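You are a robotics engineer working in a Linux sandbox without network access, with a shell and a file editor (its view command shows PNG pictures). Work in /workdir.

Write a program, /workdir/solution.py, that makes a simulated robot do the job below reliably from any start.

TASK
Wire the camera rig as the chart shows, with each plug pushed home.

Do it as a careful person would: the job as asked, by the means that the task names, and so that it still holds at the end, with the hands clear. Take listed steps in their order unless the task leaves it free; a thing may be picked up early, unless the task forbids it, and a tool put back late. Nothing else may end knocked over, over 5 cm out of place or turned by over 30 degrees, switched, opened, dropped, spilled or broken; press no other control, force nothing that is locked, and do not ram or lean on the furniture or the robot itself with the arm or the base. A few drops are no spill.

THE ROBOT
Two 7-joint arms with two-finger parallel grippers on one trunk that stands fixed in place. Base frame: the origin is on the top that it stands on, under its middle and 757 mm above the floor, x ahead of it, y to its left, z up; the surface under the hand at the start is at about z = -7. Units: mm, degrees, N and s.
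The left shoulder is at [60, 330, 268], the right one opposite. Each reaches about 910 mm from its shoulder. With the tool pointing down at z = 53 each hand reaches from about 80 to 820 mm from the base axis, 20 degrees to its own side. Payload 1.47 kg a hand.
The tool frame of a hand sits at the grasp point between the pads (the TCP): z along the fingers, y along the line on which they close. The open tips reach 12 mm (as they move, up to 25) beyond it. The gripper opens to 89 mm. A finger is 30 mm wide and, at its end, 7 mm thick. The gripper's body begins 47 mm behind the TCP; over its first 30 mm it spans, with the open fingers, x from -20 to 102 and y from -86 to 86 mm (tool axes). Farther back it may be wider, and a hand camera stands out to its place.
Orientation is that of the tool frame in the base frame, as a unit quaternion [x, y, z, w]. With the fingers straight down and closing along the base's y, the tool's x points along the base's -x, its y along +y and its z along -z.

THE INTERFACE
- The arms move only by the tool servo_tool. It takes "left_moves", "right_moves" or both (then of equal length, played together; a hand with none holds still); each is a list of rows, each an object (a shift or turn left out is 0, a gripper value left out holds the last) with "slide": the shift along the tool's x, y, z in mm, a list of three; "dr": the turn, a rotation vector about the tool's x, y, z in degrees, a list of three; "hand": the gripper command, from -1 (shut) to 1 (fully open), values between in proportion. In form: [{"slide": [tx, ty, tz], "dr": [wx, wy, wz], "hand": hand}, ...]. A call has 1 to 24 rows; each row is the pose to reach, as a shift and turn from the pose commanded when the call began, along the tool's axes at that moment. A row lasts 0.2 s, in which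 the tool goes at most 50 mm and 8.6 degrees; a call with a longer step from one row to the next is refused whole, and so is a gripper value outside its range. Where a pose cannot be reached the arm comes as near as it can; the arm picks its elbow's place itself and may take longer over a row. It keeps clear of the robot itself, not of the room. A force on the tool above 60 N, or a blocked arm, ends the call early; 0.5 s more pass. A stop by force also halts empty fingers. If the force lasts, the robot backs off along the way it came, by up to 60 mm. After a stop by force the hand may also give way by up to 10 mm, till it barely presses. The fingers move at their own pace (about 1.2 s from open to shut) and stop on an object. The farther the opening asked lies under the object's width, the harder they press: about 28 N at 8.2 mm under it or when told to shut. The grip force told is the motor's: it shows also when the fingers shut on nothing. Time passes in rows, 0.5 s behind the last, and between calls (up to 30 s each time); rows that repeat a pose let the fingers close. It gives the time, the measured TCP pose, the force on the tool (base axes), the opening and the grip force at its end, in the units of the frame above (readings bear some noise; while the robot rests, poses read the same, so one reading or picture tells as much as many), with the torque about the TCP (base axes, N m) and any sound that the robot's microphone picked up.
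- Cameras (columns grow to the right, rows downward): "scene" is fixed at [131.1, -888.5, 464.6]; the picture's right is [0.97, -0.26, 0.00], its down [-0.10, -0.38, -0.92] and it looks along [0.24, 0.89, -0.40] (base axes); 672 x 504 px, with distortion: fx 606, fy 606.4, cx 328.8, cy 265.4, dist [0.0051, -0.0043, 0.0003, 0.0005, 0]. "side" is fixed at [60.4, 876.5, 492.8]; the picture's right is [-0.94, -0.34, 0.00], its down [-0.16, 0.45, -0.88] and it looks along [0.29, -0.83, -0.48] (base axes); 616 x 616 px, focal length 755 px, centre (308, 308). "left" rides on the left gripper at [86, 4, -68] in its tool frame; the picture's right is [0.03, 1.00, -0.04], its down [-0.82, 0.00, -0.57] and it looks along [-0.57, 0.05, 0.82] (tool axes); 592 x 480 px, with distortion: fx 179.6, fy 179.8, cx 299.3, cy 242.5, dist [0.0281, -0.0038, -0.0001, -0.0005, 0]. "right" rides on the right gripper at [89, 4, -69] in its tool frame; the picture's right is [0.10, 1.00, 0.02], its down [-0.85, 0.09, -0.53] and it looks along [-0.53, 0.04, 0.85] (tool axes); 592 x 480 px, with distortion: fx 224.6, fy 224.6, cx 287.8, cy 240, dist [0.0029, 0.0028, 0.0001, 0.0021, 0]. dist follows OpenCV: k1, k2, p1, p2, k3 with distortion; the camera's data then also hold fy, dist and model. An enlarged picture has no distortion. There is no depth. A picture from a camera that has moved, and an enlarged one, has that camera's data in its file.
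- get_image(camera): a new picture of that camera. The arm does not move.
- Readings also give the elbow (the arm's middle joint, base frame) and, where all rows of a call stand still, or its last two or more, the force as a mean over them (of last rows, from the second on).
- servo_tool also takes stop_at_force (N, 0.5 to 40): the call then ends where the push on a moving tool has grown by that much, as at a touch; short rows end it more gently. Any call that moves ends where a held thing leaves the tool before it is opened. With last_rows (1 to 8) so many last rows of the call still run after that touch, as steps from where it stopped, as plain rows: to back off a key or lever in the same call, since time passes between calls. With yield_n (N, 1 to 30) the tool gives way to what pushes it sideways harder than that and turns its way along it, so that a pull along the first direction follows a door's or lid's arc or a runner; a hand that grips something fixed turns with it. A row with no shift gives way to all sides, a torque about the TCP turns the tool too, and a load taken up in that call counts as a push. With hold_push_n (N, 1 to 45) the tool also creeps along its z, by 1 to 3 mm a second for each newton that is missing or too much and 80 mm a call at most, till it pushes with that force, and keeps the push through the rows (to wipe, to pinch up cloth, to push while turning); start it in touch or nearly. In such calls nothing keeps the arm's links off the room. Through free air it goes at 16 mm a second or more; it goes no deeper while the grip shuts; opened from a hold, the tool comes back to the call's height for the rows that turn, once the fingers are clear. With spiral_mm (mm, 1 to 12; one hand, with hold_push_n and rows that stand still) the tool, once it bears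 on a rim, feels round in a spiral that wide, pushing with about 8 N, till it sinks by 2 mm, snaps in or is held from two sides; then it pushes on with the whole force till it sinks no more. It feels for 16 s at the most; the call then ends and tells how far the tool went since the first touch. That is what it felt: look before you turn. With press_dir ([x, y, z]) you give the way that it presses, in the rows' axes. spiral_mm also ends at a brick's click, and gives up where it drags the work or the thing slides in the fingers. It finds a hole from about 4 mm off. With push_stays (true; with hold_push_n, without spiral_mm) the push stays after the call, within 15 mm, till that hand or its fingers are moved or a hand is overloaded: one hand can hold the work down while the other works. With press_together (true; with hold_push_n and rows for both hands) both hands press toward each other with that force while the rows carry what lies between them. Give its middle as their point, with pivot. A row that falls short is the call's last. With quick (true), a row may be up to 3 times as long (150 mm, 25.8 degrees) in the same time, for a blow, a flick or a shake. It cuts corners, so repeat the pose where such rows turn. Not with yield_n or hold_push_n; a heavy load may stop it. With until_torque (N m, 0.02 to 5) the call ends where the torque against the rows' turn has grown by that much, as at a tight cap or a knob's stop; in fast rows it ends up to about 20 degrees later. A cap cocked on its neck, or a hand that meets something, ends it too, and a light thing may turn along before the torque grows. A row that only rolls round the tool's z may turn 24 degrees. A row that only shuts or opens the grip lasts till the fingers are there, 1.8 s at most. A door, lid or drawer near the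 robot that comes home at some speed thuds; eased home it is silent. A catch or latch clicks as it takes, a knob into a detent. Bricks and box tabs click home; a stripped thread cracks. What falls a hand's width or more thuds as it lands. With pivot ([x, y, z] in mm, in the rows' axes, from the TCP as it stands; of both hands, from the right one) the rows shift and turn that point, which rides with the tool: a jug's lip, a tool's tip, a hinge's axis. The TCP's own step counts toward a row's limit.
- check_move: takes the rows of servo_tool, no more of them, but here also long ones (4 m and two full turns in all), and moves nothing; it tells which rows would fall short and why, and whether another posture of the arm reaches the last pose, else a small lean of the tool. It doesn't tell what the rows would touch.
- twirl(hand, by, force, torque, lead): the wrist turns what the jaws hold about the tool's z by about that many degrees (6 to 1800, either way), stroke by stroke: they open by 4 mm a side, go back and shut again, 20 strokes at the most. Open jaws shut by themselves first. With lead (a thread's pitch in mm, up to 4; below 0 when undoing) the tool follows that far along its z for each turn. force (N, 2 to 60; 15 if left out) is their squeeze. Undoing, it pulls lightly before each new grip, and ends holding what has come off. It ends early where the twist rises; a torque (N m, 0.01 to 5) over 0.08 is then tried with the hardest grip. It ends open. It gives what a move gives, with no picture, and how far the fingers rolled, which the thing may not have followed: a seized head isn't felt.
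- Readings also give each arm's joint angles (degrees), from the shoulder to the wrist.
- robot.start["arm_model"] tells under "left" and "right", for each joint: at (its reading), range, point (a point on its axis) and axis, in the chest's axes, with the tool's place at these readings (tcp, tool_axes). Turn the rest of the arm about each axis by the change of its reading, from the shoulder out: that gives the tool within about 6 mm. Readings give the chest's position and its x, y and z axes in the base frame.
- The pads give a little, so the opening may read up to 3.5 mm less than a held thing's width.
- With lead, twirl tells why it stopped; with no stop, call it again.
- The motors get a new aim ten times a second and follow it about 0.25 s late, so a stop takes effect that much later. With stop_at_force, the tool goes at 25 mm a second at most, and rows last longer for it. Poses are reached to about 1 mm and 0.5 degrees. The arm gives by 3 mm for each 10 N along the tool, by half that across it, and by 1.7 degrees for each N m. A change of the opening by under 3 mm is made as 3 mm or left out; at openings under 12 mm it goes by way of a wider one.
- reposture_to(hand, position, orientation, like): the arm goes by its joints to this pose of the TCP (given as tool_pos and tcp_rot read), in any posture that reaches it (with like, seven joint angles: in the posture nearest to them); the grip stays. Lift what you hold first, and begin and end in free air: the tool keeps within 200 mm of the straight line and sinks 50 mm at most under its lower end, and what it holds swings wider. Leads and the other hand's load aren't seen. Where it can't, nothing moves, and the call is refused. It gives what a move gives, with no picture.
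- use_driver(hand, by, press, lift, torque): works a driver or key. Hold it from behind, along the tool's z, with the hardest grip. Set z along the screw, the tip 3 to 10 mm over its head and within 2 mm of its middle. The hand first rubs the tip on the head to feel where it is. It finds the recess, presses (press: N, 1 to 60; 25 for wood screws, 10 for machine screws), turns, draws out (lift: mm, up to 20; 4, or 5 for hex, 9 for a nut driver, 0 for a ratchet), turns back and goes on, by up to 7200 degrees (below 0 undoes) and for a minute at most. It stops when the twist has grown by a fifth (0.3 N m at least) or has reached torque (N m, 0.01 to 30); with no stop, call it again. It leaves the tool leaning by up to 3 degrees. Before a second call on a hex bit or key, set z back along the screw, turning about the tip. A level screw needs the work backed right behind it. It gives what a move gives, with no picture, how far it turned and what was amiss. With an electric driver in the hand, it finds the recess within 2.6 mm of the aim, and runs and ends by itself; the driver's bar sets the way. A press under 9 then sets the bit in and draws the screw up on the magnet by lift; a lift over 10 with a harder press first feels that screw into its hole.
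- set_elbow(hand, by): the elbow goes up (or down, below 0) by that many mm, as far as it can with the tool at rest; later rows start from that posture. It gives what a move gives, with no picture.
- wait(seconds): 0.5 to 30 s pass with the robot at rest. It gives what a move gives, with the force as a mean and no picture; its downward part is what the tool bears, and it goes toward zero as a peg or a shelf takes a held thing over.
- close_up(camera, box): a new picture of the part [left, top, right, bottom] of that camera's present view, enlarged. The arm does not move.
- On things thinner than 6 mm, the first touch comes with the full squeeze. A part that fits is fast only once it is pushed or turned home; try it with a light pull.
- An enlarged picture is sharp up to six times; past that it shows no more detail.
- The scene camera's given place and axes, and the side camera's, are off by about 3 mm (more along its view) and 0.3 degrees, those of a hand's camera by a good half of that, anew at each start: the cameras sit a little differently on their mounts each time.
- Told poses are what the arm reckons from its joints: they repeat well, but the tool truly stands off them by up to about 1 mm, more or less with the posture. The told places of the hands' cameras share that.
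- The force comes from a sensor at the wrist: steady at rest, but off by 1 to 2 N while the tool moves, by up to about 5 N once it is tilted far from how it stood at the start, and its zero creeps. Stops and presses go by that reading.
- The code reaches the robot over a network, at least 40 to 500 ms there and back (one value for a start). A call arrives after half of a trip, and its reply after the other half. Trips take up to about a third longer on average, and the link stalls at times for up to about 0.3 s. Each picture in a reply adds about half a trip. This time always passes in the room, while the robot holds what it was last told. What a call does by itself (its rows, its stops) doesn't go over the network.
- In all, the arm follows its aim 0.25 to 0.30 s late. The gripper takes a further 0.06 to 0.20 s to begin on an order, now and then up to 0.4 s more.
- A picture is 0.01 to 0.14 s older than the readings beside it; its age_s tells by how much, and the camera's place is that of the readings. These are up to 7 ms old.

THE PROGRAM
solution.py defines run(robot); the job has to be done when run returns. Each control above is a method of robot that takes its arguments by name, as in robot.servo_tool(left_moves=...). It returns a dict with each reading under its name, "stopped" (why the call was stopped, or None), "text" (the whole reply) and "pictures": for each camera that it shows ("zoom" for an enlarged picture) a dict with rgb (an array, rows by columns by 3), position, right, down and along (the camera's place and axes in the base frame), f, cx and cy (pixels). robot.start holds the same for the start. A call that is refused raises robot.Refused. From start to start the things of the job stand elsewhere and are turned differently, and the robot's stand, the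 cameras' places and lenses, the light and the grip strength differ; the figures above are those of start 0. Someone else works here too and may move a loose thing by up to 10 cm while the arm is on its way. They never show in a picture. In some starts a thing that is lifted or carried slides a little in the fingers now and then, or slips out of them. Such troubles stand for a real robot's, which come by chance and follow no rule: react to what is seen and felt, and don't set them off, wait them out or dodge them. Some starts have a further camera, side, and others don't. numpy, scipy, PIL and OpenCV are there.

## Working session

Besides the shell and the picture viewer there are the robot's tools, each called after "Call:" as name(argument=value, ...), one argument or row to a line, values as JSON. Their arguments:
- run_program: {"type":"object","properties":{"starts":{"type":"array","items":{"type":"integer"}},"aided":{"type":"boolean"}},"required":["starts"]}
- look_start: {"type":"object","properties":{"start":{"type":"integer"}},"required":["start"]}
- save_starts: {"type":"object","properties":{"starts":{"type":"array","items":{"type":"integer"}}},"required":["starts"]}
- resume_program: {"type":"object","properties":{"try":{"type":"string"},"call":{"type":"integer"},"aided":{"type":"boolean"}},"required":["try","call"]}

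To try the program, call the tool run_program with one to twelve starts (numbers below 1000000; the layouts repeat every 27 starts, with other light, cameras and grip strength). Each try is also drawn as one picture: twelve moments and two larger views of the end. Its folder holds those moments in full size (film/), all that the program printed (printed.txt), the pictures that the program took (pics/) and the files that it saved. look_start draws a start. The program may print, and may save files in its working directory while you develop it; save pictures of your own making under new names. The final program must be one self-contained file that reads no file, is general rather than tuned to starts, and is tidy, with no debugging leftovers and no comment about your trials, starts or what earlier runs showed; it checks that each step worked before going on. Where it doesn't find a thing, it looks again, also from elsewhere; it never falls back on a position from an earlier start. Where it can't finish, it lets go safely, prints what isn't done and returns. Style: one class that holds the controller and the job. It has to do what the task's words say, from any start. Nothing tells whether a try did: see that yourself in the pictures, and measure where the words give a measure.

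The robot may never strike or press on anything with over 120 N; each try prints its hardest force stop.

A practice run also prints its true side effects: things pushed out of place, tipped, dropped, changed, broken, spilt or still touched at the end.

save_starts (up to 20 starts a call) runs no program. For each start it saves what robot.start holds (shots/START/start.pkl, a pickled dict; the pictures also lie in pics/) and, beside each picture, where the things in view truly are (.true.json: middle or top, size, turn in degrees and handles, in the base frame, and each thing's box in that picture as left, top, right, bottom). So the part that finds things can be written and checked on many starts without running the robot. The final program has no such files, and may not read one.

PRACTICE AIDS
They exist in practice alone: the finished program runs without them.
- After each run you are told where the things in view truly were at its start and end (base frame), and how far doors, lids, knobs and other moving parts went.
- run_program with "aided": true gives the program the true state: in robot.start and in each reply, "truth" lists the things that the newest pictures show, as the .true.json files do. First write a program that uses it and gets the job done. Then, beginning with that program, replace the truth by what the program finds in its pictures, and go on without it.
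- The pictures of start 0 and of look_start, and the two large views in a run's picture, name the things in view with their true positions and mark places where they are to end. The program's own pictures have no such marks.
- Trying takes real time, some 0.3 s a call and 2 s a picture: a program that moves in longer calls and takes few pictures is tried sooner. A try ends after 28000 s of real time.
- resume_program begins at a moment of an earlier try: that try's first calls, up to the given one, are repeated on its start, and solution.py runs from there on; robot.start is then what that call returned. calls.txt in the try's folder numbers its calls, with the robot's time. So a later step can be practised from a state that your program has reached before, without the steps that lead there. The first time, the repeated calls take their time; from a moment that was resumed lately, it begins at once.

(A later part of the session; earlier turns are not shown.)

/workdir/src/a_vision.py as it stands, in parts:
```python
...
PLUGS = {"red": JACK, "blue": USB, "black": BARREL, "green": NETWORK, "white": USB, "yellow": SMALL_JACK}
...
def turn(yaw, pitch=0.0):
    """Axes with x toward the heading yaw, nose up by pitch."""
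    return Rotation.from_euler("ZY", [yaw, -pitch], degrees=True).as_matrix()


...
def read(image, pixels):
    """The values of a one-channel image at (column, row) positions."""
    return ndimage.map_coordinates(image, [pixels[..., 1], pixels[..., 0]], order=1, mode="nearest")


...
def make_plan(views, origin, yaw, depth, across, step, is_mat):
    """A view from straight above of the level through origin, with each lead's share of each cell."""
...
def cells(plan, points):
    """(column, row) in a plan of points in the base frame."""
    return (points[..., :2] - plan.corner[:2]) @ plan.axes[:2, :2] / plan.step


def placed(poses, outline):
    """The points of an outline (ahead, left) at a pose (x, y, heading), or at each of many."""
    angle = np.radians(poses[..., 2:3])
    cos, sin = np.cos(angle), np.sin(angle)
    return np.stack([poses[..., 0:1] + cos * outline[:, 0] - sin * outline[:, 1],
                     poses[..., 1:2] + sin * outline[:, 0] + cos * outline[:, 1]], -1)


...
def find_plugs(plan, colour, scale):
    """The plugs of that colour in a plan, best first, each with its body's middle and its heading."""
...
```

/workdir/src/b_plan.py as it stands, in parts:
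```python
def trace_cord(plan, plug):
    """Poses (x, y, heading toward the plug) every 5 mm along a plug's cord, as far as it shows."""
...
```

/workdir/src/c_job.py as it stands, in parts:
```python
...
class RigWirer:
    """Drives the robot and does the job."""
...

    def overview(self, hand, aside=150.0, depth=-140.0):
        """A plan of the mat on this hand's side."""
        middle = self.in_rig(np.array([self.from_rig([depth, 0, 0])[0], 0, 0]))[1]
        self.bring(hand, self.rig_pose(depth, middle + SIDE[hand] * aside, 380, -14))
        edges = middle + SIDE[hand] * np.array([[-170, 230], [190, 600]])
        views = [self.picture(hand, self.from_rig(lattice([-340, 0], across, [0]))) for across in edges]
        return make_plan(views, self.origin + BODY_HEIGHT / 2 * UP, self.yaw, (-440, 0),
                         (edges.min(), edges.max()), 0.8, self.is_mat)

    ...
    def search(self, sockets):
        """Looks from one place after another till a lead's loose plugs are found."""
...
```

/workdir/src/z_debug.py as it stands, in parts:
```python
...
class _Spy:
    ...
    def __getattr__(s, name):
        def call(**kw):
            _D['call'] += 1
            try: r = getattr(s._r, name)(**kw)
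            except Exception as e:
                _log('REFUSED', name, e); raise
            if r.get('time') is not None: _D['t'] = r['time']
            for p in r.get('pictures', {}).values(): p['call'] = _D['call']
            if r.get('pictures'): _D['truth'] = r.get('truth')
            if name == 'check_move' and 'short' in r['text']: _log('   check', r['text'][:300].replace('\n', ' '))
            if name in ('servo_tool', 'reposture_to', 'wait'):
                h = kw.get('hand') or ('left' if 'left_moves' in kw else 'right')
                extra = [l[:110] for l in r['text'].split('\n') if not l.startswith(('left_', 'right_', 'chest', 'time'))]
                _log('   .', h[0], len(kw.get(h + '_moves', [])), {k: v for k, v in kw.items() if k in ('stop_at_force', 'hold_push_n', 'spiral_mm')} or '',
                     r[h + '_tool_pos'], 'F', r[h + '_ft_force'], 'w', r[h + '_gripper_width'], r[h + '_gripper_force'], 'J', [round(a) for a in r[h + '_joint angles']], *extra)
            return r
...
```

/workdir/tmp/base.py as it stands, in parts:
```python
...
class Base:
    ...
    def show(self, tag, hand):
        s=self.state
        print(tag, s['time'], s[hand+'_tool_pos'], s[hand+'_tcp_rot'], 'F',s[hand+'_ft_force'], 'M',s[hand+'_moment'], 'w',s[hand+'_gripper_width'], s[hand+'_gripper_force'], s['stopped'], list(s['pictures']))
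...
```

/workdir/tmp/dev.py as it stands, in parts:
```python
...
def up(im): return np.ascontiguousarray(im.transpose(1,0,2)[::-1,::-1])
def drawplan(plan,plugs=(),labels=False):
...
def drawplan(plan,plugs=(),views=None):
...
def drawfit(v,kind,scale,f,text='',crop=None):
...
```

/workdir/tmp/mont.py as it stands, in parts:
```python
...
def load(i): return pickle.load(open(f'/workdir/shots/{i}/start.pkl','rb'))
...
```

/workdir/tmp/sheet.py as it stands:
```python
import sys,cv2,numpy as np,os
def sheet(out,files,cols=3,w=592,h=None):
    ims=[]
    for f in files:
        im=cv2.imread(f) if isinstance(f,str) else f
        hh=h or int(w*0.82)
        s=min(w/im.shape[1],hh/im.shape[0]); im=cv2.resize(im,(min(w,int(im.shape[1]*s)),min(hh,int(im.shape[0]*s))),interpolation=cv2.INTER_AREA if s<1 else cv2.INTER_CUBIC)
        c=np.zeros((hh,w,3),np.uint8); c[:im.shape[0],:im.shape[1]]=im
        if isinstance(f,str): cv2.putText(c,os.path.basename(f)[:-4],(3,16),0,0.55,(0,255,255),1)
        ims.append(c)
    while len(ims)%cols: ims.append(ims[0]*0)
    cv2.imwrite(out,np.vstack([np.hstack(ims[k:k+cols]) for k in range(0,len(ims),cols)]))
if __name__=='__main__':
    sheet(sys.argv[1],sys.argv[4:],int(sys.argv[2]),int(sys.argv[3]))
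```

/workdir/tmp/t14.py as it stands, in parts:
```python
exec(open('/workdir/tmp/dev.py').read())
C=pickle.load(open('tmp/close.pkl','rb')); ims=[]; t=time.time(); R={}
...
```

```bash
cd /workdir; cat > tmp/brief.py <<'E'
import sys,re
for run in sys.argv[1:]:
    print('==',run); line=''
    for l in open(run+'/log.txt'):
        m=re.match(r'\[(\d+) (\d+)\] (.*)',l)
        if not m: continue
        n,t,b=m.groups()
        if b.startswith('> plug_in') or b.startswith('> press_home'):
            if line: print(line)
            g=re.search(r'colour=(\w+) middle=\[(.*?)\] yaw=(\S+) score=([\d.]+).*name=(.*?) colour',b)
            line=f'{n} {g[1][:3]}({",".join(str(round(float(a))) for a in g[2].split()[:2])},{float(g[3]):.0f}) {g[4]}>{g[5][:8]}' if g else f'{n} PRESS {b[12:40]}'
        elif b.startswith('  fit'):
            g=re.match(r'  fit (\w+) \[(.*?)\] (\S+) true (.*)',b); c=[float(a) for a in g[2].split()]
            tr=[float(a) for a in g[4].strip('[]').split()] if g[4]!='None' else None
            if g[1]=='close_look': line+=f' c{g[3][1:]}'
            elif g[1]=='gap': line+=f' gap{-c[0]:.1f}/{g[3][1:]}'
            else: line+=f' H({c[0]:.0f},{c[2]:.0f},{c[4]:.0f}){g[3][1:]}'+(f'T({tr[0]:.0f},{tr[2]:.0f},{tr[3]:.0f})' if tr else '')
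        elif b.startswith('  landing'):
            g=re.match(r'  landing (\d+) \[\s*(\S+)',b)
            if int(g[1])>0: line+=f' L{g[1]}@{float(g[2]):.0f}'
        elif b.startswith('< fetch'):
            g=re.search(r'hand=(\w).*grip=\[(.*?)\] by_cord=(\w).*direct=(\w)',b)
            line+=' MISS' if not g else ' '+g[1].upper()+('b' if abs(float(g[2].split()[3]))>200 else '')+('-cord' if g[3]=='T' else '')+('' if g[4]=='T' else '-reloc')
        elif re.match(r'< (carry|grip|insert|push) False',b): line+=' !'+b.split()[1]
        elif b.startswith('   check'): line+=' !check'
        elif b.startswith('   .'):
            if 'hold_push' in b:
                g=re.search(r'touch: \[(.*?)\]',b); line+=' P('+(','.join(str(round(float(a))) for a in g[1].split(',')) if g else '')+')'
            if 'heard' in b: line+=' '+re.search(r'heard: (\w+)',b)[1]
            if 'out of reach' in b: line+=' !reach'
            if re.search('above|exceed|blocked|60 N',b): line+=' !FORCE'
            if re.search('left the|slip|slid',b): line+=' !slip'
        elif b.startswith('END'): print(line); line=''; print('t',t,b[-20:])
        elif b.startswith('< choose_order'): print(b)
        elif b.startswith('REFUSED'): line+=' REFUSED'
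    if line: print(line)
E
python tmp/brief.py runs/007*
```

```text
== runs/007_start0
< choose_order [red, black, blue, green, white, yellow]
36 red(252,214,40) 1.34>STOP c.63 L3@0 L H(0,-0,1).57T(-0,-0,0) P(15,1,-1) snap gap-0.4/.59
55 red(202,235,31) 1.34>STOP BUT c.73 L7@-10 R-reloc
74 red(295,236,18) 1.34>STOP BUT c.64 L H(0,-0,1).57T(-0,-0,0) P(21,2,-1) snap gap-0.3/.47
93 bla(289,34,50) 1.23>DC IN c.80 L H(0,-2,-1).64T(-1,-0,0) P(9,1,1) snap gap-0.1/.75
112 bla(321,134,41) 1.06>POWER c.74 L H(0,-1,-1).57T(-1,0,0) P(8,1,1) snap gap0.5/.63
131 blu(259,429,50) 1.17>CAMERA A c.96 L H(2,-3,0).90T(-1,-1,0) P(8,0,1) snap gap-0.2/.81
150 blu(335,417,66) 1.11>USB 1 L5@0 L-cord-reloc
164 blu(327,306,12) 1.11>USB 1 c.45 L21@-35 !grip MISS
178 blu(350,302,-8) 1.15>USB 1 L17@5 L-cord-reloc !carry
193 blu(347,302,-19) 1.15>USB 1 L14@0 L-cord-reloc !carry
208 gre(342,-84,12) 1.34>LAN c.90 R H(0,0,3).56T(-1,-1,0) P(10,1,1) H(-1,-1,-3).60T(-3,-0,6) P(10,1,3) snap gap0.7/.71
232 gre(273,-210,-46) 1.34>NETWORK c.91 R H(-0,-0,3).56T(-2,-1,0) P(7,1,1) snap gap1.9/.52
251 whi(384,-19,4) 1.34>USB 2 R-cord-reloc
265 whi(326,-65,5) 1.26>USB 2 c.93 R H(-0,0,4).48T(-2,-1,-1) P(8,0,1) snap gap0.5/.78
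284 whi(398,-108,19) 1.35>CAMERA B c.95 R H(-1,1,4).54T(-2,-2,0) P(10,1,1) snap gap2.5/.76
303 yel(398,-412,-20) 1.15>LOAD CEL c.84 R H(0,1,0).40 P(15,1,4) snap gap0.4/.61
322 yel(383,-299,-8) 1.29>FORCE c.81 R H(0,1,1).41 P(8,1,0) snap gap-0.3/.72
t 638 1])} real 845 cpu 15
== runs/007_start1
< choose_order [black, red, blue, green, yellow, white]
36 bla(405,28,-12) 1.07>DC IN c.67 L H(-1,-0,3).42T(0,-2,-1) P(11,-1,1) snap gap-0.3/.77
55 bla(415,117,-16) 1.00>POWER c.82 L H(-1,0,2).48T(-0,-2,0) P(12,-2,2) snap gap0.0/.69
74 red(374,82,-26) 1.34>STOP c.64 L H(0,0,2).42T(1,-0,0) P(23,-4,-1) snap gap0.2/.58
93 red(414,162,-29) 1.34>STOP BUT c.62 L7@10 L H(0,1,2).37T(-0,-1,0) P(22,-3,0) snap gap0.6/.46
113 blu(333,401,66) 1.28>CAMERA A c.90 L H(2,-3,1).90T(-2,-1,0) P(10,-1,1) H(1,-0,-1).05T(-1,-2,1) !insert
138 blu(420,294,47) 1.12>CAMERA A c.66 L12@-25 L H(2,-3,1).85T(-2,-1,0) P(10,-1,1) snap gap0.4/.81
159 blu(452,327,6) 1.20>USB 1 c.95 L H(1,-1,5).54T(-1,-0,-3) P(8,0,3) H(1,-2,5).51T(-1,-2,-1) P(7,0,3) H(3,-1,3).58T(1,-1,0) P(8,-1,1) snap gap-0.1/.73
189 gre(339,-261,-2) 1.20>NETWORK c.86 L6@0 R H(-0,-0,3).50T(-2,-2,0) P(10,-1,0) snap gap0.6/.54
208 gre(361,-142,-9) 1.34>LAN c.88 R H(0,-3,4).60T(-2,-4,0) P(7,0,1) H(0,-3,2).61T(-2,-4,1) P(7,-1,2) H(-1,-3,1).59T(-3,-4,2) P(9,-1,2) !insert
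238 gre(396,-16,16) 1.30>LAN c.78 L8@15 R H(-1,-1,6).54T(-4,-0,-4) P(11,-1,1) snap gap-0.8/.63
258 yel(362,-290,-10) 1.33>LOAD CEL c.88 R H(-1,1,1).38 P(15,-2,0) snap gap-0.3/.66
277 yel(342,-230,30) 1.34>FORCE c.89 R H(-1,1,2).44 P(12,-2,-1) H(-2,2,-7).50 P(8,-1,1) H(-3,2,-7).50 P(8,-1,1) !insert thud
307 yel(389,-146,31) 1.32>FORCE c.69 R H(1,-0,8).47 P(5,0,0) H(-1,1,9).49 P(8,0,1) H(-2,1,5).44 P(9,-1,-2) !insert thud
337 yel(393,-130,36) 1.32>FORCE R-cord-reloc
351 yel(353,-243,-4) 1.33>FORCE c.80 R H(-0,1,4).48 P(6,-1,0) H(-1,1,2).44 P(7,-1,1) H(-1,1,0).43 P(10,-1,1) !insert thud
381 whi(384,-53,-45) 1.21>USB 2 c.86 L9@15 R H(-1,-0,3).46T(-2,-2,0) P(9,-2,1) snap gap-1.2/.69
401 whi(355,-106,-14) 1.32>CAMERA B c.90 R H(0,1,0).44T(0,-2,4) P(10,-2,2) snap gap-0.2/.73
t 983 ])} real 1479 cpu 18
== runs/007_start2
< choose_order [red, blue, black, green, white, yellow]
36 red(341,202,-47) 1.30>STOP c.55 L10@15 L H(0,0,2).38T(-2,0,-1) P(19,-4,-1) snap gap-0.0/.39
56 red(447,287,-9) 1.31>STOP BUT c.62 Lb H(-0,1,2).29T(-1,0,0) P(20,-4,-1) snap gap0.3/.44
79 blu(452,425,68) 1.24>CAMERA A c.96 L H(2,-2,2).63T(-2,1,-1) P(11,-1,-3) snap gap0.2/.79
98 blu(375,442,60) 1.25>USB 1 c.96 L H(2,-3,-3).66T(-2,1,0) P(8,-1,1) snap gap0.0/.69
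138 bla(500,126,78) 0.87>POWER L14@-5 L-cord-reloc
154 bla(414,198,58) 1.08>DC IN c.62 L10@20 L !carry !insert
170 bla(408,128,32) 0.95>DC IN c.43 L58@-10 L !carry !insert
186 bla(416,134,33) 1.02>DC IN c.45 L72@-15 L H(6,-0,7).58T(6,-1,-6) P(20,-5,0) snap gap0.2/.75
206 bla(396,21,-94) 1.26>POWER c.73 L9@5 Lb H(-1,0,2).42T(-2,-0,-1) P(9,-2,0) snap gap0.7/.61
229 gre(311,-244,-40) 1.33>NETWORK c.91 R H(-1,0,3).49T(-2,-0,-1) P(10,-2,0) snap gap-0.4/.51
248 gre(359,-153,-48) 1.25>LAN c.85 !slip R H(0,-3,5).61T(-1,-3,-2) P(11,-3,-1) H(-5,-2,-1).60T(-6,-4,7) !insert
269 gre(404,12,8) 1.27>LAN c.76 L13@30 L H(2,-1,4).61T(-1,1,-2) P(12,-3,-1) snap gap0.3/.71
291 whi(373,-11,-3) 1.03>USB 2 c.81 L6@5 R H(-0,3,-7).33T(-1,1,0) P(7,-3,4) H(-2,-0,-4).40T(-3,-1,7) P(8,-3,1) snap gap1.5/.65
320 whi(447,-6,41) 0.77>CAMERA B R-cord-reloc
339 whi(428,-70,-29) 0.90>CAMERA B L26@-55 !grip MISS
357 whi(424,-121,-50) 0.76>CAMERA B R-cord-reloc
372 whi(408,-156,-54) 1.27>CAMERA B R-cord-reloc
386 yel(316,-196,-86) 1.33>FORCE c.91 R H(0,1,1).38 P(13,-2,0) snap gap0.3/.59
405 yel(206,-200,-97) 1.33>LOAD CEL c.92 Lb-reloc
424 yel(295,-125,-62) 1.34>LOAD CEL c.94 R H(0,1,0).42 P(12,-2,0) snap gap-0.6/.68
t 986 ])} real 1652 cpu 18
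== runs/007_start3
< choose_order [red, blue, black, green, white, yellow]
 !reach
36 red(403,97,-26) 1.34>STOP c.64 L6@-0 L H(0,0,1).35T(-0,0,0) P(14,-3,-1) snap gap0.0/.57
55 red(428,117,-69) 1.27>STOP BUT Lb-cord-reloc
72 red(420,243,-15) 1.34>STOP BUT c.63 Lb H(-0,1,2).34T(-0,0,0) P(21,-5,-2) snap gap-0.0/.44
95 blu(386,413,43) 1.26>CAMERA A c.93 L H(0,-2,1).70T(-1,-0,0) P(8,-2,1) snap gap0.6/.81
114 blu(459,318,34) 1.23>USB 1 L-cord-reloc
128 blu(420,233,-18) 1.31>USB 1 c.91 L H(2,-3,-3).89T(-0,-1,4) P(9,-2,0) snap gap-0.3/.75
147 bla(355,-56,-28) 1.14>DC IN c.85 L1@0 R H(-1,1,2).41T(-2,-0,0) P(10,-3,0) snap gap-0.8/.70
168 bla(389,4,-66) 1.08>POWER R-cord-reloc
184 bla(371,-12,-63) 1.03>POWER c.53 L H(2,0,14).40T(-3,4,-18) P(9,-2,1) snap gap-0.9/.68
204 gre(272,-221,-43) 1.34>NETWORK c.90 R H(-0,-0,3).46T(-2,0,0) P(8,-1,0) snap gap-0.9/.51
223 gre(331,-131,-64) 1.31>LAN c.83 R H(0,1,3).50T(-1,1,0) P(10,-2,-1) snap gap0.1/.63
242 whi(325,23,-0) 1.29>USB 2 c.93 L H(-0,2,4).42T(-0,1,0) P(9,-3,0) snap gap1.5/.81
263 whi(315,-72,-4) 1.30>CAMERA B c.94 R H(0,1,3).36T(0,0,0) P(10,-2,-1) snap gap0.2/.74
282 yel(229,-300,-62) 1.32>LOAD CEL c.84 L-reloc
300 yel(332,-151,7) 1.32>LOAD CEL c.86 R H(0,1,5).44 P(11,-3,-2) H(-5,0,0).43 !insert
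321 yel(269,-356,-41) 1.30>LOAD CEL c.80 R H(0,1,1).43 P(9,-2,-1) snap gap0.2/.73
340 yel(287,-306,-81) 1.30>FORCE c.85 R H(0,1,1).46 P(10,-2,0) snap gap0.5/.72
t 730 ])} real 1018 cpu 16
```

```bash
cd /workdir && cat >> tmp/dev.py <<'E'
def rundir(k):
    a,b=k.split('.'); return f'/workdir/runs/{int(a):03d}_start{b}'
def events(run): return pickle.load(open(run+'/ev.pkl','rb'))
def full(run,v):
    v=Record(**vars(v)); f=glob.glob(f'{run}/pics/{v.call:03d}_*.png'); v.rgb=cv2.imread(f[0])[:,:,::-1].copy(); return v
def jobof(rig):
    j=RigWirer.__new__(RigWirer); j.__dict__.update(vars(rig)); j.phantoms=[]; return j
def replan(run,e):
    V=[full(run,v) for v in e['views']]; return make_plan(V,*e['args'],jobof(e['rig']).is_mat),V
E
cat > tmp/show.py <<'E'
exec(open('/workdir/tmp/dev.py').read())
# usage: show.py out cols w h run:call[mode],...   modes: p plan, l labels, f fit, r raw
out,cols,w,h=sys.argv[1],*map(int,sys.argv[2:5]); ims=[]
for a in sys.argv[5:]:
    k,cs=a.split(':'); run=rundir(k); E=events(run)
    for c in cs.split(','):
        mode=c[-1]; n=int(c[:-1])
        if mode=='r':
            f=min(glob.glob(run+'/pics/*.png'),key=lambda f:abs(int(os.path.basename(f).split('_')[0])-n)); im=cv2.imread(f); im=np.clip(im*min(2.2,90/im.mean()),0,255).astype(np.uint8); n=os.path.basename(f)[:3]
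            if 'scene' not in f and 'side' not in f: im=im[::-1,::-1].copy()
        elif mode=='f':
            e=min((e for e in E if e['tag']=='fit'),key=lambda e:abs(e['call']-n)); n=e['call']
            im=drawfit(full(run,e['view']),e['kind'],e['scale'],e['fit'])[::-1,::-1].copy()
        else:
            e=min((e for e in E if e['tag']=='plan' and (e['where']=='overview')==(mode in 'pl')),key=lambda e:abs(e['call']-n)); n=e['call']
            plan,V=replan(run,e); P=[p for c in PLUGS for p in find_plugs(plan,c,e['rig'].scale)]
            im=drawplan(plan,P if mode in 'pc' else (),V if mode in 'pc' else None)
            if mode=='l':
                for p in P:
                    for q in cells(plan,trace_cord(plan,p)): cv2.circle(im,tuple(q.astype(int).tolist()),1,(255,255,0),-1)
            for L in E:
                if L['tag']=='landing' and L['call']==e['call']:
                    _,pose,op=L['way'][:3]
                    for s in(-1,1):
                        q=cells(plan,placed(pose[[0,1,3]],np.array([[-15.5,s*op/2],[15.5,s*op/2],[15.5,s*(op/2+7)],[-15.5,s*(op/2+7)]])))
                        cv2.polylines(im,[q.astype(np.int32)],True,(0,128,255),1)
            im=up(im)
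        s=min(w/im.shape[1],h/im.shape[0]); cv2.putText(im,f'{k}:{n}',(3,int(16/s)),0,0.55/s,(0,255,255),max(1,int(1.3/s))); ims.append(im)
sheet('/workdir/tmp/'+out+'.png',ims,cols,w,h)
E
python tmp/show.py a 3 620 360 7.0:150p,164p,193p,251p,322p 7.1:307p,401p 7.2:138p,320p,339p,372p 7.3:340p
```

```text
Traceback (most recent call last):
  File "/workdir/tmp/show.py", line 16, in <module>
    plan,V=replan(run,e); P=[p for c in PLUGS for p in find_plugs(plan,c,e['rig'].scale)]
           ~~~~~~^^^^^^^
  File "<string>", line 51, in replan
  File "<string>", line 47, in full
IndexError: list index out of range
```

View /workdir/tmp/a.png

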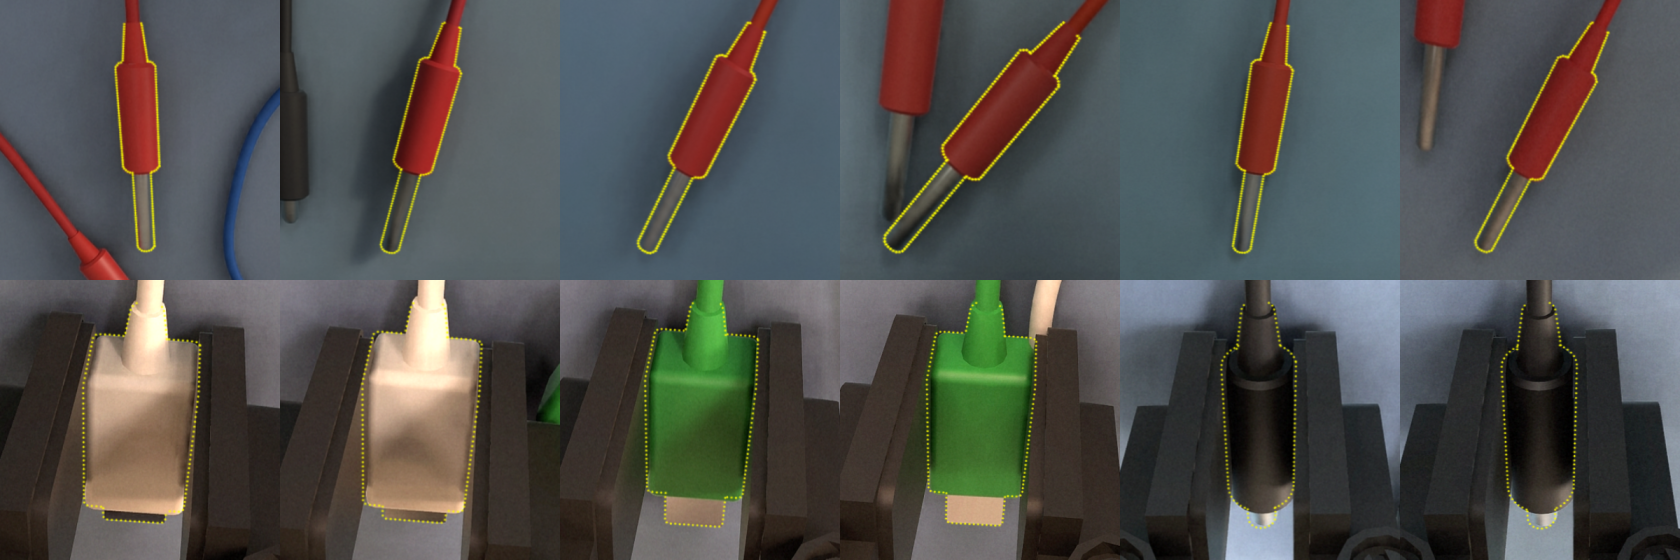

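```bash
cd /workdir && ls runs/007_start0/pics/*.png | xargs -n1 basename | tr '\n' ' '; ls runs/007_start1/pics/*.png | wc -l;  ls runs/007_start1/pics/*.png | tail -2; grep -c close_up runs/007_start0/calls.txt; ls runs/007_start0/film; awk -F'[][ ]' '$2>=284 && $2<=305' runs/007_start1/log.txt | cut -c1-250 | sed 's/J \[[^]]*\]//'
```

```text
000_left.png 000_right.png 000_scene.png 000_side.png 003_left.png 004_right.png 007_zoom.png 009_zoom.png 013_zoom.png 015_zoom.png 018_zoom.png 020_zoom.png 024_zoom.png 026_zoom.png 028_zoom.png 031_zoom.png 033_zoom.png 034_zoom.png 038_zoom.png 039_zoom.png 042_zoom.png 043_zoom.png 045_zoom.png 055_zoom.png 064_zoom.png 067_zoom.png 068_zoom.png 073_zoom.png 090_zoom.png 091_zoom.png 094_zoom.png 102_zoom.png 110_zoom.png 112_zoom.png 113_zoom.png 116_zoom.png 124_zoom.png 132_zoom.png 134_zoom.png 135_zoom.png 137_zoom.png 146_zoom.png 154_zoom.png 156_zoom.png 157_zoom.png 159_zoom.png 167_zoom.png 175_zoom.png 177_zoom.png 178_zoom.png 193_zoom.png 194_zoom.png 196_zoom.png 208_zoom.png 209_zoom.png 224_zoom.png 225_zoom.png 241_zoom.png 242_zoom.png 244_zoom.png 252_zoom.png 257_zoom.png 265_zoom.png 267_zoom.png 268_zoom.png 270_zoom.png 278_zoom.png 285_zoom.png 287_zoom.png 288_zoom.png 302_zoom.png 303_zoom.png 305_zoom.png 313_zoom.png 320_zoom.png 323_zoom.png 324_zoom.png 326_zoom.png 333_zoom.png 341_zoom.png 343_zoom.png 344_zoom.png 346_zoom.png 353_zoom.png 361_zoom.png 363_zoom.png 364_zoom.png 366_zoom.png 373_zoom.png 381_zoom.png 110
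runs/007_start1/pics/462_zoom.png
runs/007_start1/pics/470_zoom.png
84
00_0s.png
01_30s.png
02_56s.png
03_82s.png
04_115s.png
05_162s.png
06_210s.png
07_264s.png
08_331s.png
09_419s.png
10_520s.png
11_638s.png
[284 636]    . r 1  [336.8, -231.2, 27.0] F [-0.4, 0.0, -0.5] w 12.9 23.1  right joints allow a turn about the tool's z of: [360.0, -30.0] stops so far: 1, the hardest at 76 N
[284 636] < grip True
[284 636] < fetch {hand=right grip=[ 336.8 -231.5 27.2 29.6 0. ] by_cord=False direct=True cost=0.34}
[285 645]    . r 12 {'stop_at_force': 7.0} [375.5, -104.9, 53.3] F [-0.4, 0.0, -0.8] w 12.9 23.1  right joints allow a turn about the tool's z of: [360.0, -30.0] stops so far: 1, the hardest at 76 N
[285 645] < carry True
[286 645]   fit look_in_hand [-0.6 -0.3  1.4  0.2  1.7 -0.4] 0.44 true None
[286 645] < look_in_hand {tip=[ 34.6 -0.5 -19.3] pitch=-1.71 slid=-0.58}
[287 648]    . r 5 {'stop_at_force': 7.0} [423.9, -111.0, 53.3] F [-0.3, 0.0, -0.8] w 12.9 22.9  right joints allow a turn about the tool's z of: [360.0, -30.0] stops so far: 1, the hardest at 76 N
[288 651]    . r 9 {'stop_at_force': 4.0} [431.3, -112.4, 54.3] F [-0.4, -0.1, -0.8] w 12.9 23.3  right joints allow a turn about the tool's z of: [360.0, -30.0] stops so far: 1, the hardest at 76 N
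[289 659]    . r 3 {'hold_push_n': 45.0, 'spiral_mm': 4} [446.8, -114.4, 52.8] F [-1.7, -0.5, -0.5] w 12.9 22.3  right joints allow a turn about the tool's z of: [360.0, -20.0] the right tool went since the first tou
[290 663]    . r 15  [375.3, -104.0, 54.3] F [-0.2, -0.1, -0.9] w 12.9 23.5  right joints allow a turn about the tool's z of: [350.0, -30.0] stops so far: 1, the hardest at 76 N
[291 663]   fit look_in_hand [-2.1 -0.5  2.   0.4 -6.7 -0.5] 0.50 true None
[291 663] < look_in_hand {tip=[ 32.9 -0.8 -14.3] pitch=6.69 slid=-2.14}
[292 667]    . r 6 {'stop_at_force': 7.0} [428.2, -111.8, 51.9] F [-0.4, 0.1, -0.9] w 12.9 23.2  right joints allow a turn about the tool's z of: [360.0, -20.0] stops so far: 1, the hardest at 76 N
[293 669]    . r 8 {'stop_at_force': 4.0} [434.5, -112.4, 53.4] F [-0.5, 0.1, -0.8] w 12.9 23.2  right joints allow a turn about the tool's z of: [360.0, -20.0] stops so far: 1, the hardest at 76 N
[294 683]    . r 3 {'hold_push_n': 45.0, 'spiral_mm': 4} [446.6, -114.4, 52.9] F [-3.7, -0.1, 1.0] w 12.9 22.9  right joints allow a turn about the tool's z of: [360.0, -20.0] the right tool went since the first touc
[295 687]    . r 15  [375.2, -104.4, 54.7] F [-0.3, -0.2, -0.8] w 12.9 22.9  right joints allow a turn about the tool's z of: [350.0, -30.0] stops so far: 1, the hardest at 76 N
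[296 687]   fit look_in_hand [-2.7 -0.6  2.3  0.6 -7.2 -0.5] 0.50 true None
[296 687] < look_in_hand {tip=[ 32.3 -0.9 -13.6] pitch=7.20 slid=-2.66}
[297 690]    . r 6 {'stop_at_force': 7.0} [429.3, -112.2, 51.5] F [-0.4, 0.1, -0.7] w 12.9 23.2  right joints allow a turn about the tool's z of: [360.0, -20.0] stops so far: 1, the hardest at 76 N
[298 693]    . r 8 {'stop_at_force': 4.0} [435.2, -112.2, 52.5] F [-0.3, 0.0, -0.8] w 12.9 23.0  right joints allow a turn about the tool's z of: [360.0, -20.0] stops so far: 1, the hardest at 76 N
[299 700]    . r 3 {'hold_push_n': 45.0, 'spiral_mm': 4} [447.0, -114.5, 52.5] F [-2.5, -0.4, -0.4] w 12.9 22.5  right joints allow a turn about the tool's z of: [360.0, -20.0] the right tool went since the first tou
[300 704]    . r 15  [375.8, -104.1, 54.5] F [-0.1, -0.2, -0.5] w 12.9 23.4  right joints allow a turn about the tool's z of: [350.0, -30.0] stops so far: 1, the hardest at 76 N
[300 704] < insert False
[300 704] > lay_down [right]
[301 706]    . r 8 {'stop_at_force': 7.0} [375.7, -104.3, 40.0] F [0.0, -0.3, -0.4] w 12.9 22.7  right joints allow a turn about the tool's z of: [350.0, -30.0] stops so far: 1, the hardest at 76 N stopped in row 7 (ri
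[302 708]    . r 1  [375.6, -104.4, 40.0] F [-0.1, -0.2, -0.5] w 19.6 0.1  right joints allow a turn about the tool's z of: [350.0, -30.0] stops so far: 1, the hardest at 76 N
[303 709]    . r 5 {'stop_at_force': 14.0} [376.1, -104.3, 60.2] F [-0.2, -0.2, -0.9] w 19.6 0.8  right joints allow a turn about the tool's z of: [350.0, -30.0] stops so far: 1, the hardest at 76 N
[304 711]    . r 3  [374.6, -105.3, 151.5] F [-0.3, -0.1, -0.9] w 19.6 0.0  right joints allow a turn about the tool's z of: [310.0, -80.0] heard: thud stops so far: 1, the hardest at 76 N
[305 713]    . r 7  [318.8, -147.8, 381.1] F [-0.3, -0.2, -0.4] w 19.6 0.0  right joints allow a turn about the tool's z of: [320.0, -120.0] stops so far: 1, the hardest at 76 N
```

```bash
cd /workdir && cat >> tmp/dev.py <<'E'
import functools
@functools.lru_cache(None)
def picmap(run):
    F=sorted((f for f in glob.glob(run+'/pics/*.png') if not os.path.basename(f).startswith('000') and f.split('_')[-1] in('zoom.png','left.png','right.png')),key=lambda f:int(os.path.basename(f).split('_')[0]))
    C=[int(l.split()[0]) for l in open(run+'/calls.txt') if 'close_up' in l or 'get_image' in l]
    if len(F)!=len(C): print('picture count',len(F),len(C))
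    return dict(zip(C,F))
def full(run,v):
    v=Record(**vars(v)); v.rgb=cv2.imread(picmap(run)[v.call])[:,:,::-1].copy(); return v
E
python - <<'E'
s=open('/workdir/tmp/show.py').read()
s=s.replace("f=min(glob.glob(run+'/pics/*.png'),key=lambda f:abs(int(os.path.basename(f).split('_')[0])-n));","n=min(picmap(run),key=lambda c:abs(c-n)); f=picmap(run)[n];").replace("; n=os.path.basename(f)[:3]","")
open('/workdir/tmp/show.py','w').write(s)
s=open('/workdir/src/z_debug.py').read()
s=s.replace("if not l.startswith(('left_', 'right_', 'chest', 'time'))]","if not l.startswith(('left_', 'right_', 'chest', 'time', 'stops so far')) and 'joints allow' not in l]")
open('/workdir/src/z_debug.py','w').write(s)
E
cat > tmp/lg.sh <<'E'
#!/bin/bash
# lg.sh run from to
d=$(printf "/workdir/runs/%03d_start%s" ${1%.*} ${1#*.})
awk -F'[][ ]' -v a=$2 -v b=$3 '$2>=a && $2<=b' $d/log.txt | sed -E "s/(left|right) joints allow a turn[^]]*\]//; s/stops so far[^N]*N//; s/$([ -z "$4" ] && echo 'J \[[^]]*\]' || echo ZZZ)//; s/'stop_at_force': //; s/ +/ /g; s/\((left|right) hand\): //; s/the force on the tool changed by as much as was asked.*/FORCE/; s/the (left|right) tool went since the first touch/went/; s/, / /g" | cut -c1-210
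E
chmod +x tmp/lg.sh; grep -n "stops so far" runs/007_start1/log.txt | head -1 | cut -c1-30; tmp/lg.sh 7.1 121 134; tmp/lg.sh 7.1 160 380 | grep hold_push | cut -c50-; python tmp/show.py a 3 620 360 7.0:150p,164p,193p,251p,322p 7.1:307p,401p 7.2:138p,320p,339p,372p 7.3:340p
```

```text
338:[270 615]    . r 3 {'hold_
[121 243] . l 15 {7.0} [437.1 293.1 53.6] F [0.3 -0.2 -0.4] w 18.8 22.7 
[121 243] < carry True
[122 243] fit look_in_hand [ 2.2 -0.1 -3.1 0.2 0.9 0. ] 0.90 true [-1.6 1.3 -0.8 0. 0.1]
[122 243] < look_in_hand {tip=[ 32.8 -0.1 -23.2] pitch=-0.89 slid=2.18}
[123 247] . l 5 {7.0} [483.7 287.0 57.1] F [0.1 -0.3 -0.2] w 18.8 22.4 
[124 249] . l 8 {4.0} [490.6 285.2 56.6] F [0.0 -0.1 -0.1] w 18.8 23.0 
[125 263] . l 3 {'hold_push_n': 45.0 'spiral_mm': 4} [503.8 284.0 56.5] F [-1.0 -0.8 -0.4] w 18.8 22.9 went: [9.5 -0.6 1.3] stopped in row 3 it sank and bears again or is held from two sides; the commanded pose
[126 266] . l 14 [437.2 293.1 53.6] F [0.3 -0.3 -0.5] w 18.5 23.2 
[127 266] fit look_in_hand [ 1.4 0.3 -0.3 0.1 -0.7 -0.1] 0.05 true [-1.4 0.3 -1.8 1. 0.3]
[127 266] < look_in_hand None
[127 266] < insert False
[127 266] > lay_down [left]
[128 269] . l 8 {7.0} [437.6 292.7 40.4] F [-0.1 -0.2 0.6] w 18.5 22.9 stopped in row 7 FORCE
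[129 270] . l 1 [437.5 292.8 40.4] F [0.3 -0.3 -0.1] w 25.5 0.2 
[130 272] . l 4 {14.0} [437.4 293.3 60.7] F [0.2 0.1 0.1] w 25.5 0.1 
[131 274] . l 3 [436.9 292.8 150.9] F [-0.2 -0.2 0.3] w 25.5 0.1 
[132 277] . l 8 [363.4 148.5 380.4] F [-0.2 -0.1 -0.2] w 25.5 0.2 
 4} [469.3 56.1 58.4] F [-35.7 2.5 2.6] w 18.5 23.4 went: [8.4 -0.2 3.0]
 4} [468.1 56.6 59.8] F [-1.7 -0.8 0.5] w 18.8 22.8 went: [6.8 -0.1 3.2] stopped in row 3 it sank and bears again or is held from two sides; the commanded pose i
 4} [467.1 55.4 55.9] F [-0.7 1.5 -0.4] w 18.5 22.9 went: [8.5 -1.4 1.4] heard: snap stopped in row 3 it sank and bears again or is held from two sides; the comm
 4} [432.4 -205.4 54.9] F [0.9 -0.5 -2.3] w 18.5 23.1 went: [10.4 -1.4 0.5] heard: snap stopped in row 3 it sank and bears again or is held from two sides; the c
 4} [454.7 -28.0 58.3] F [-0.6 0.4 -1.3] w 18.8 23.1 went: [6.7 -0.5 0.9] stopped in row 3 it sank and bears again or is held from two sides; the commanded pose 
 4} [455.1 -27.9 58.1] F [-0.8 -0.5 -1.6] w 18.8 23.0 went: [6.9 -1.1 1.7] stopped in row 3 it sank and bears again or is held from two sides; the commanded pose
 4} [457.3 -28.6 57.5] F [0.1 0.2 -1.7] w 18.8 22.1 went: [8.9 -1.1 1.5] stopped in row 3 it sank and bears again or is held from two sides; the commanded pose i
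 4} [458.7 -28.8 53.4] F [-0.3 -0.3 -1.1] w 18.5 23.2 went: [11.4 -1.0 1.1] heard: snap stopped in row 3 it sank and bears again or is held from two sides; the c
 4} [406.7 -394.3 53.6] F [-3.6 1.3 -2.2] w 12.9 23.0 went: [15.2 -2.3 -0.1] heard: snap stopped in row 3 the force on the tool passed its limit at 76 N (the rea
 4} [446.8 -114.4 52.8] F [-1.7 -0.5 -0.5] w 12.9 22.3 went: [11.9 -1.8 -1.2] stopped in row 3 it sank and bears again or is held from two sides; the commanded p
 4} [446.6 -114.4 52.9] F [-3.7 -0.1 1.0] w 12.9 22.9 went: [7.8 -1.4 0.6] stopped in row 3 it sank and bears again or is held from two sides; the commanded pose
 4} [447.0 -114.5 52.5] F [-2.5 -0.4 -0.4] w 12.9 22.5 went: [7.7 -1.4 0.8] stopped in row 3 it sank and bears again or is held from two sides; the commanded pos
 4} [438.7 -112.3 53.0] F [-0.5 -0.1 -1.2] w 12.9 22.9 went: [5.2 -0.2 0.4] stopped in row 3 it sank and bears again or is held from two sides; the commanded pos
 4} [441.7 -112.5 53.2] F [-0.8 0.2 -0.3] w 12.9 22.4 went: [8.3 -0.4 1.4] stopped in row 3 it sank and bears again or is held from two sides; the commanded pose
 4} [447.0 -114.1 53.1] F [-1.9 -1.2 1.0] w 12.9 22.8 went: [9.2 -1.3 -1.6] stopped in row 3 it sank and bears again or is held from two sides; the commanded pos
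 4} [439.8 -113.1 55.4] F [0.3 0.3 -1.3] w 12.9 23.2 went: [5.7 -0.8 -0.2] stopped in row 3 it sank and bears again or is held from two sides; the commanded pose
 4} [441.5 -113.5 55.1] F [-0.3 0.1 -1.1] w 12.9 23.5 went: [7.3 -1.0 0.7] stopped in row 3 it sank and bears again or is held from two sides; the commanded pose
 4} [444.9 -113.5 54.1] F [-0.4 -0.3 -1.4] w 12.9 23.2 went: [10.0 -1.3 1.0] stopped in row 3 it sank and bears again or is held from two sides; the commanded po
```

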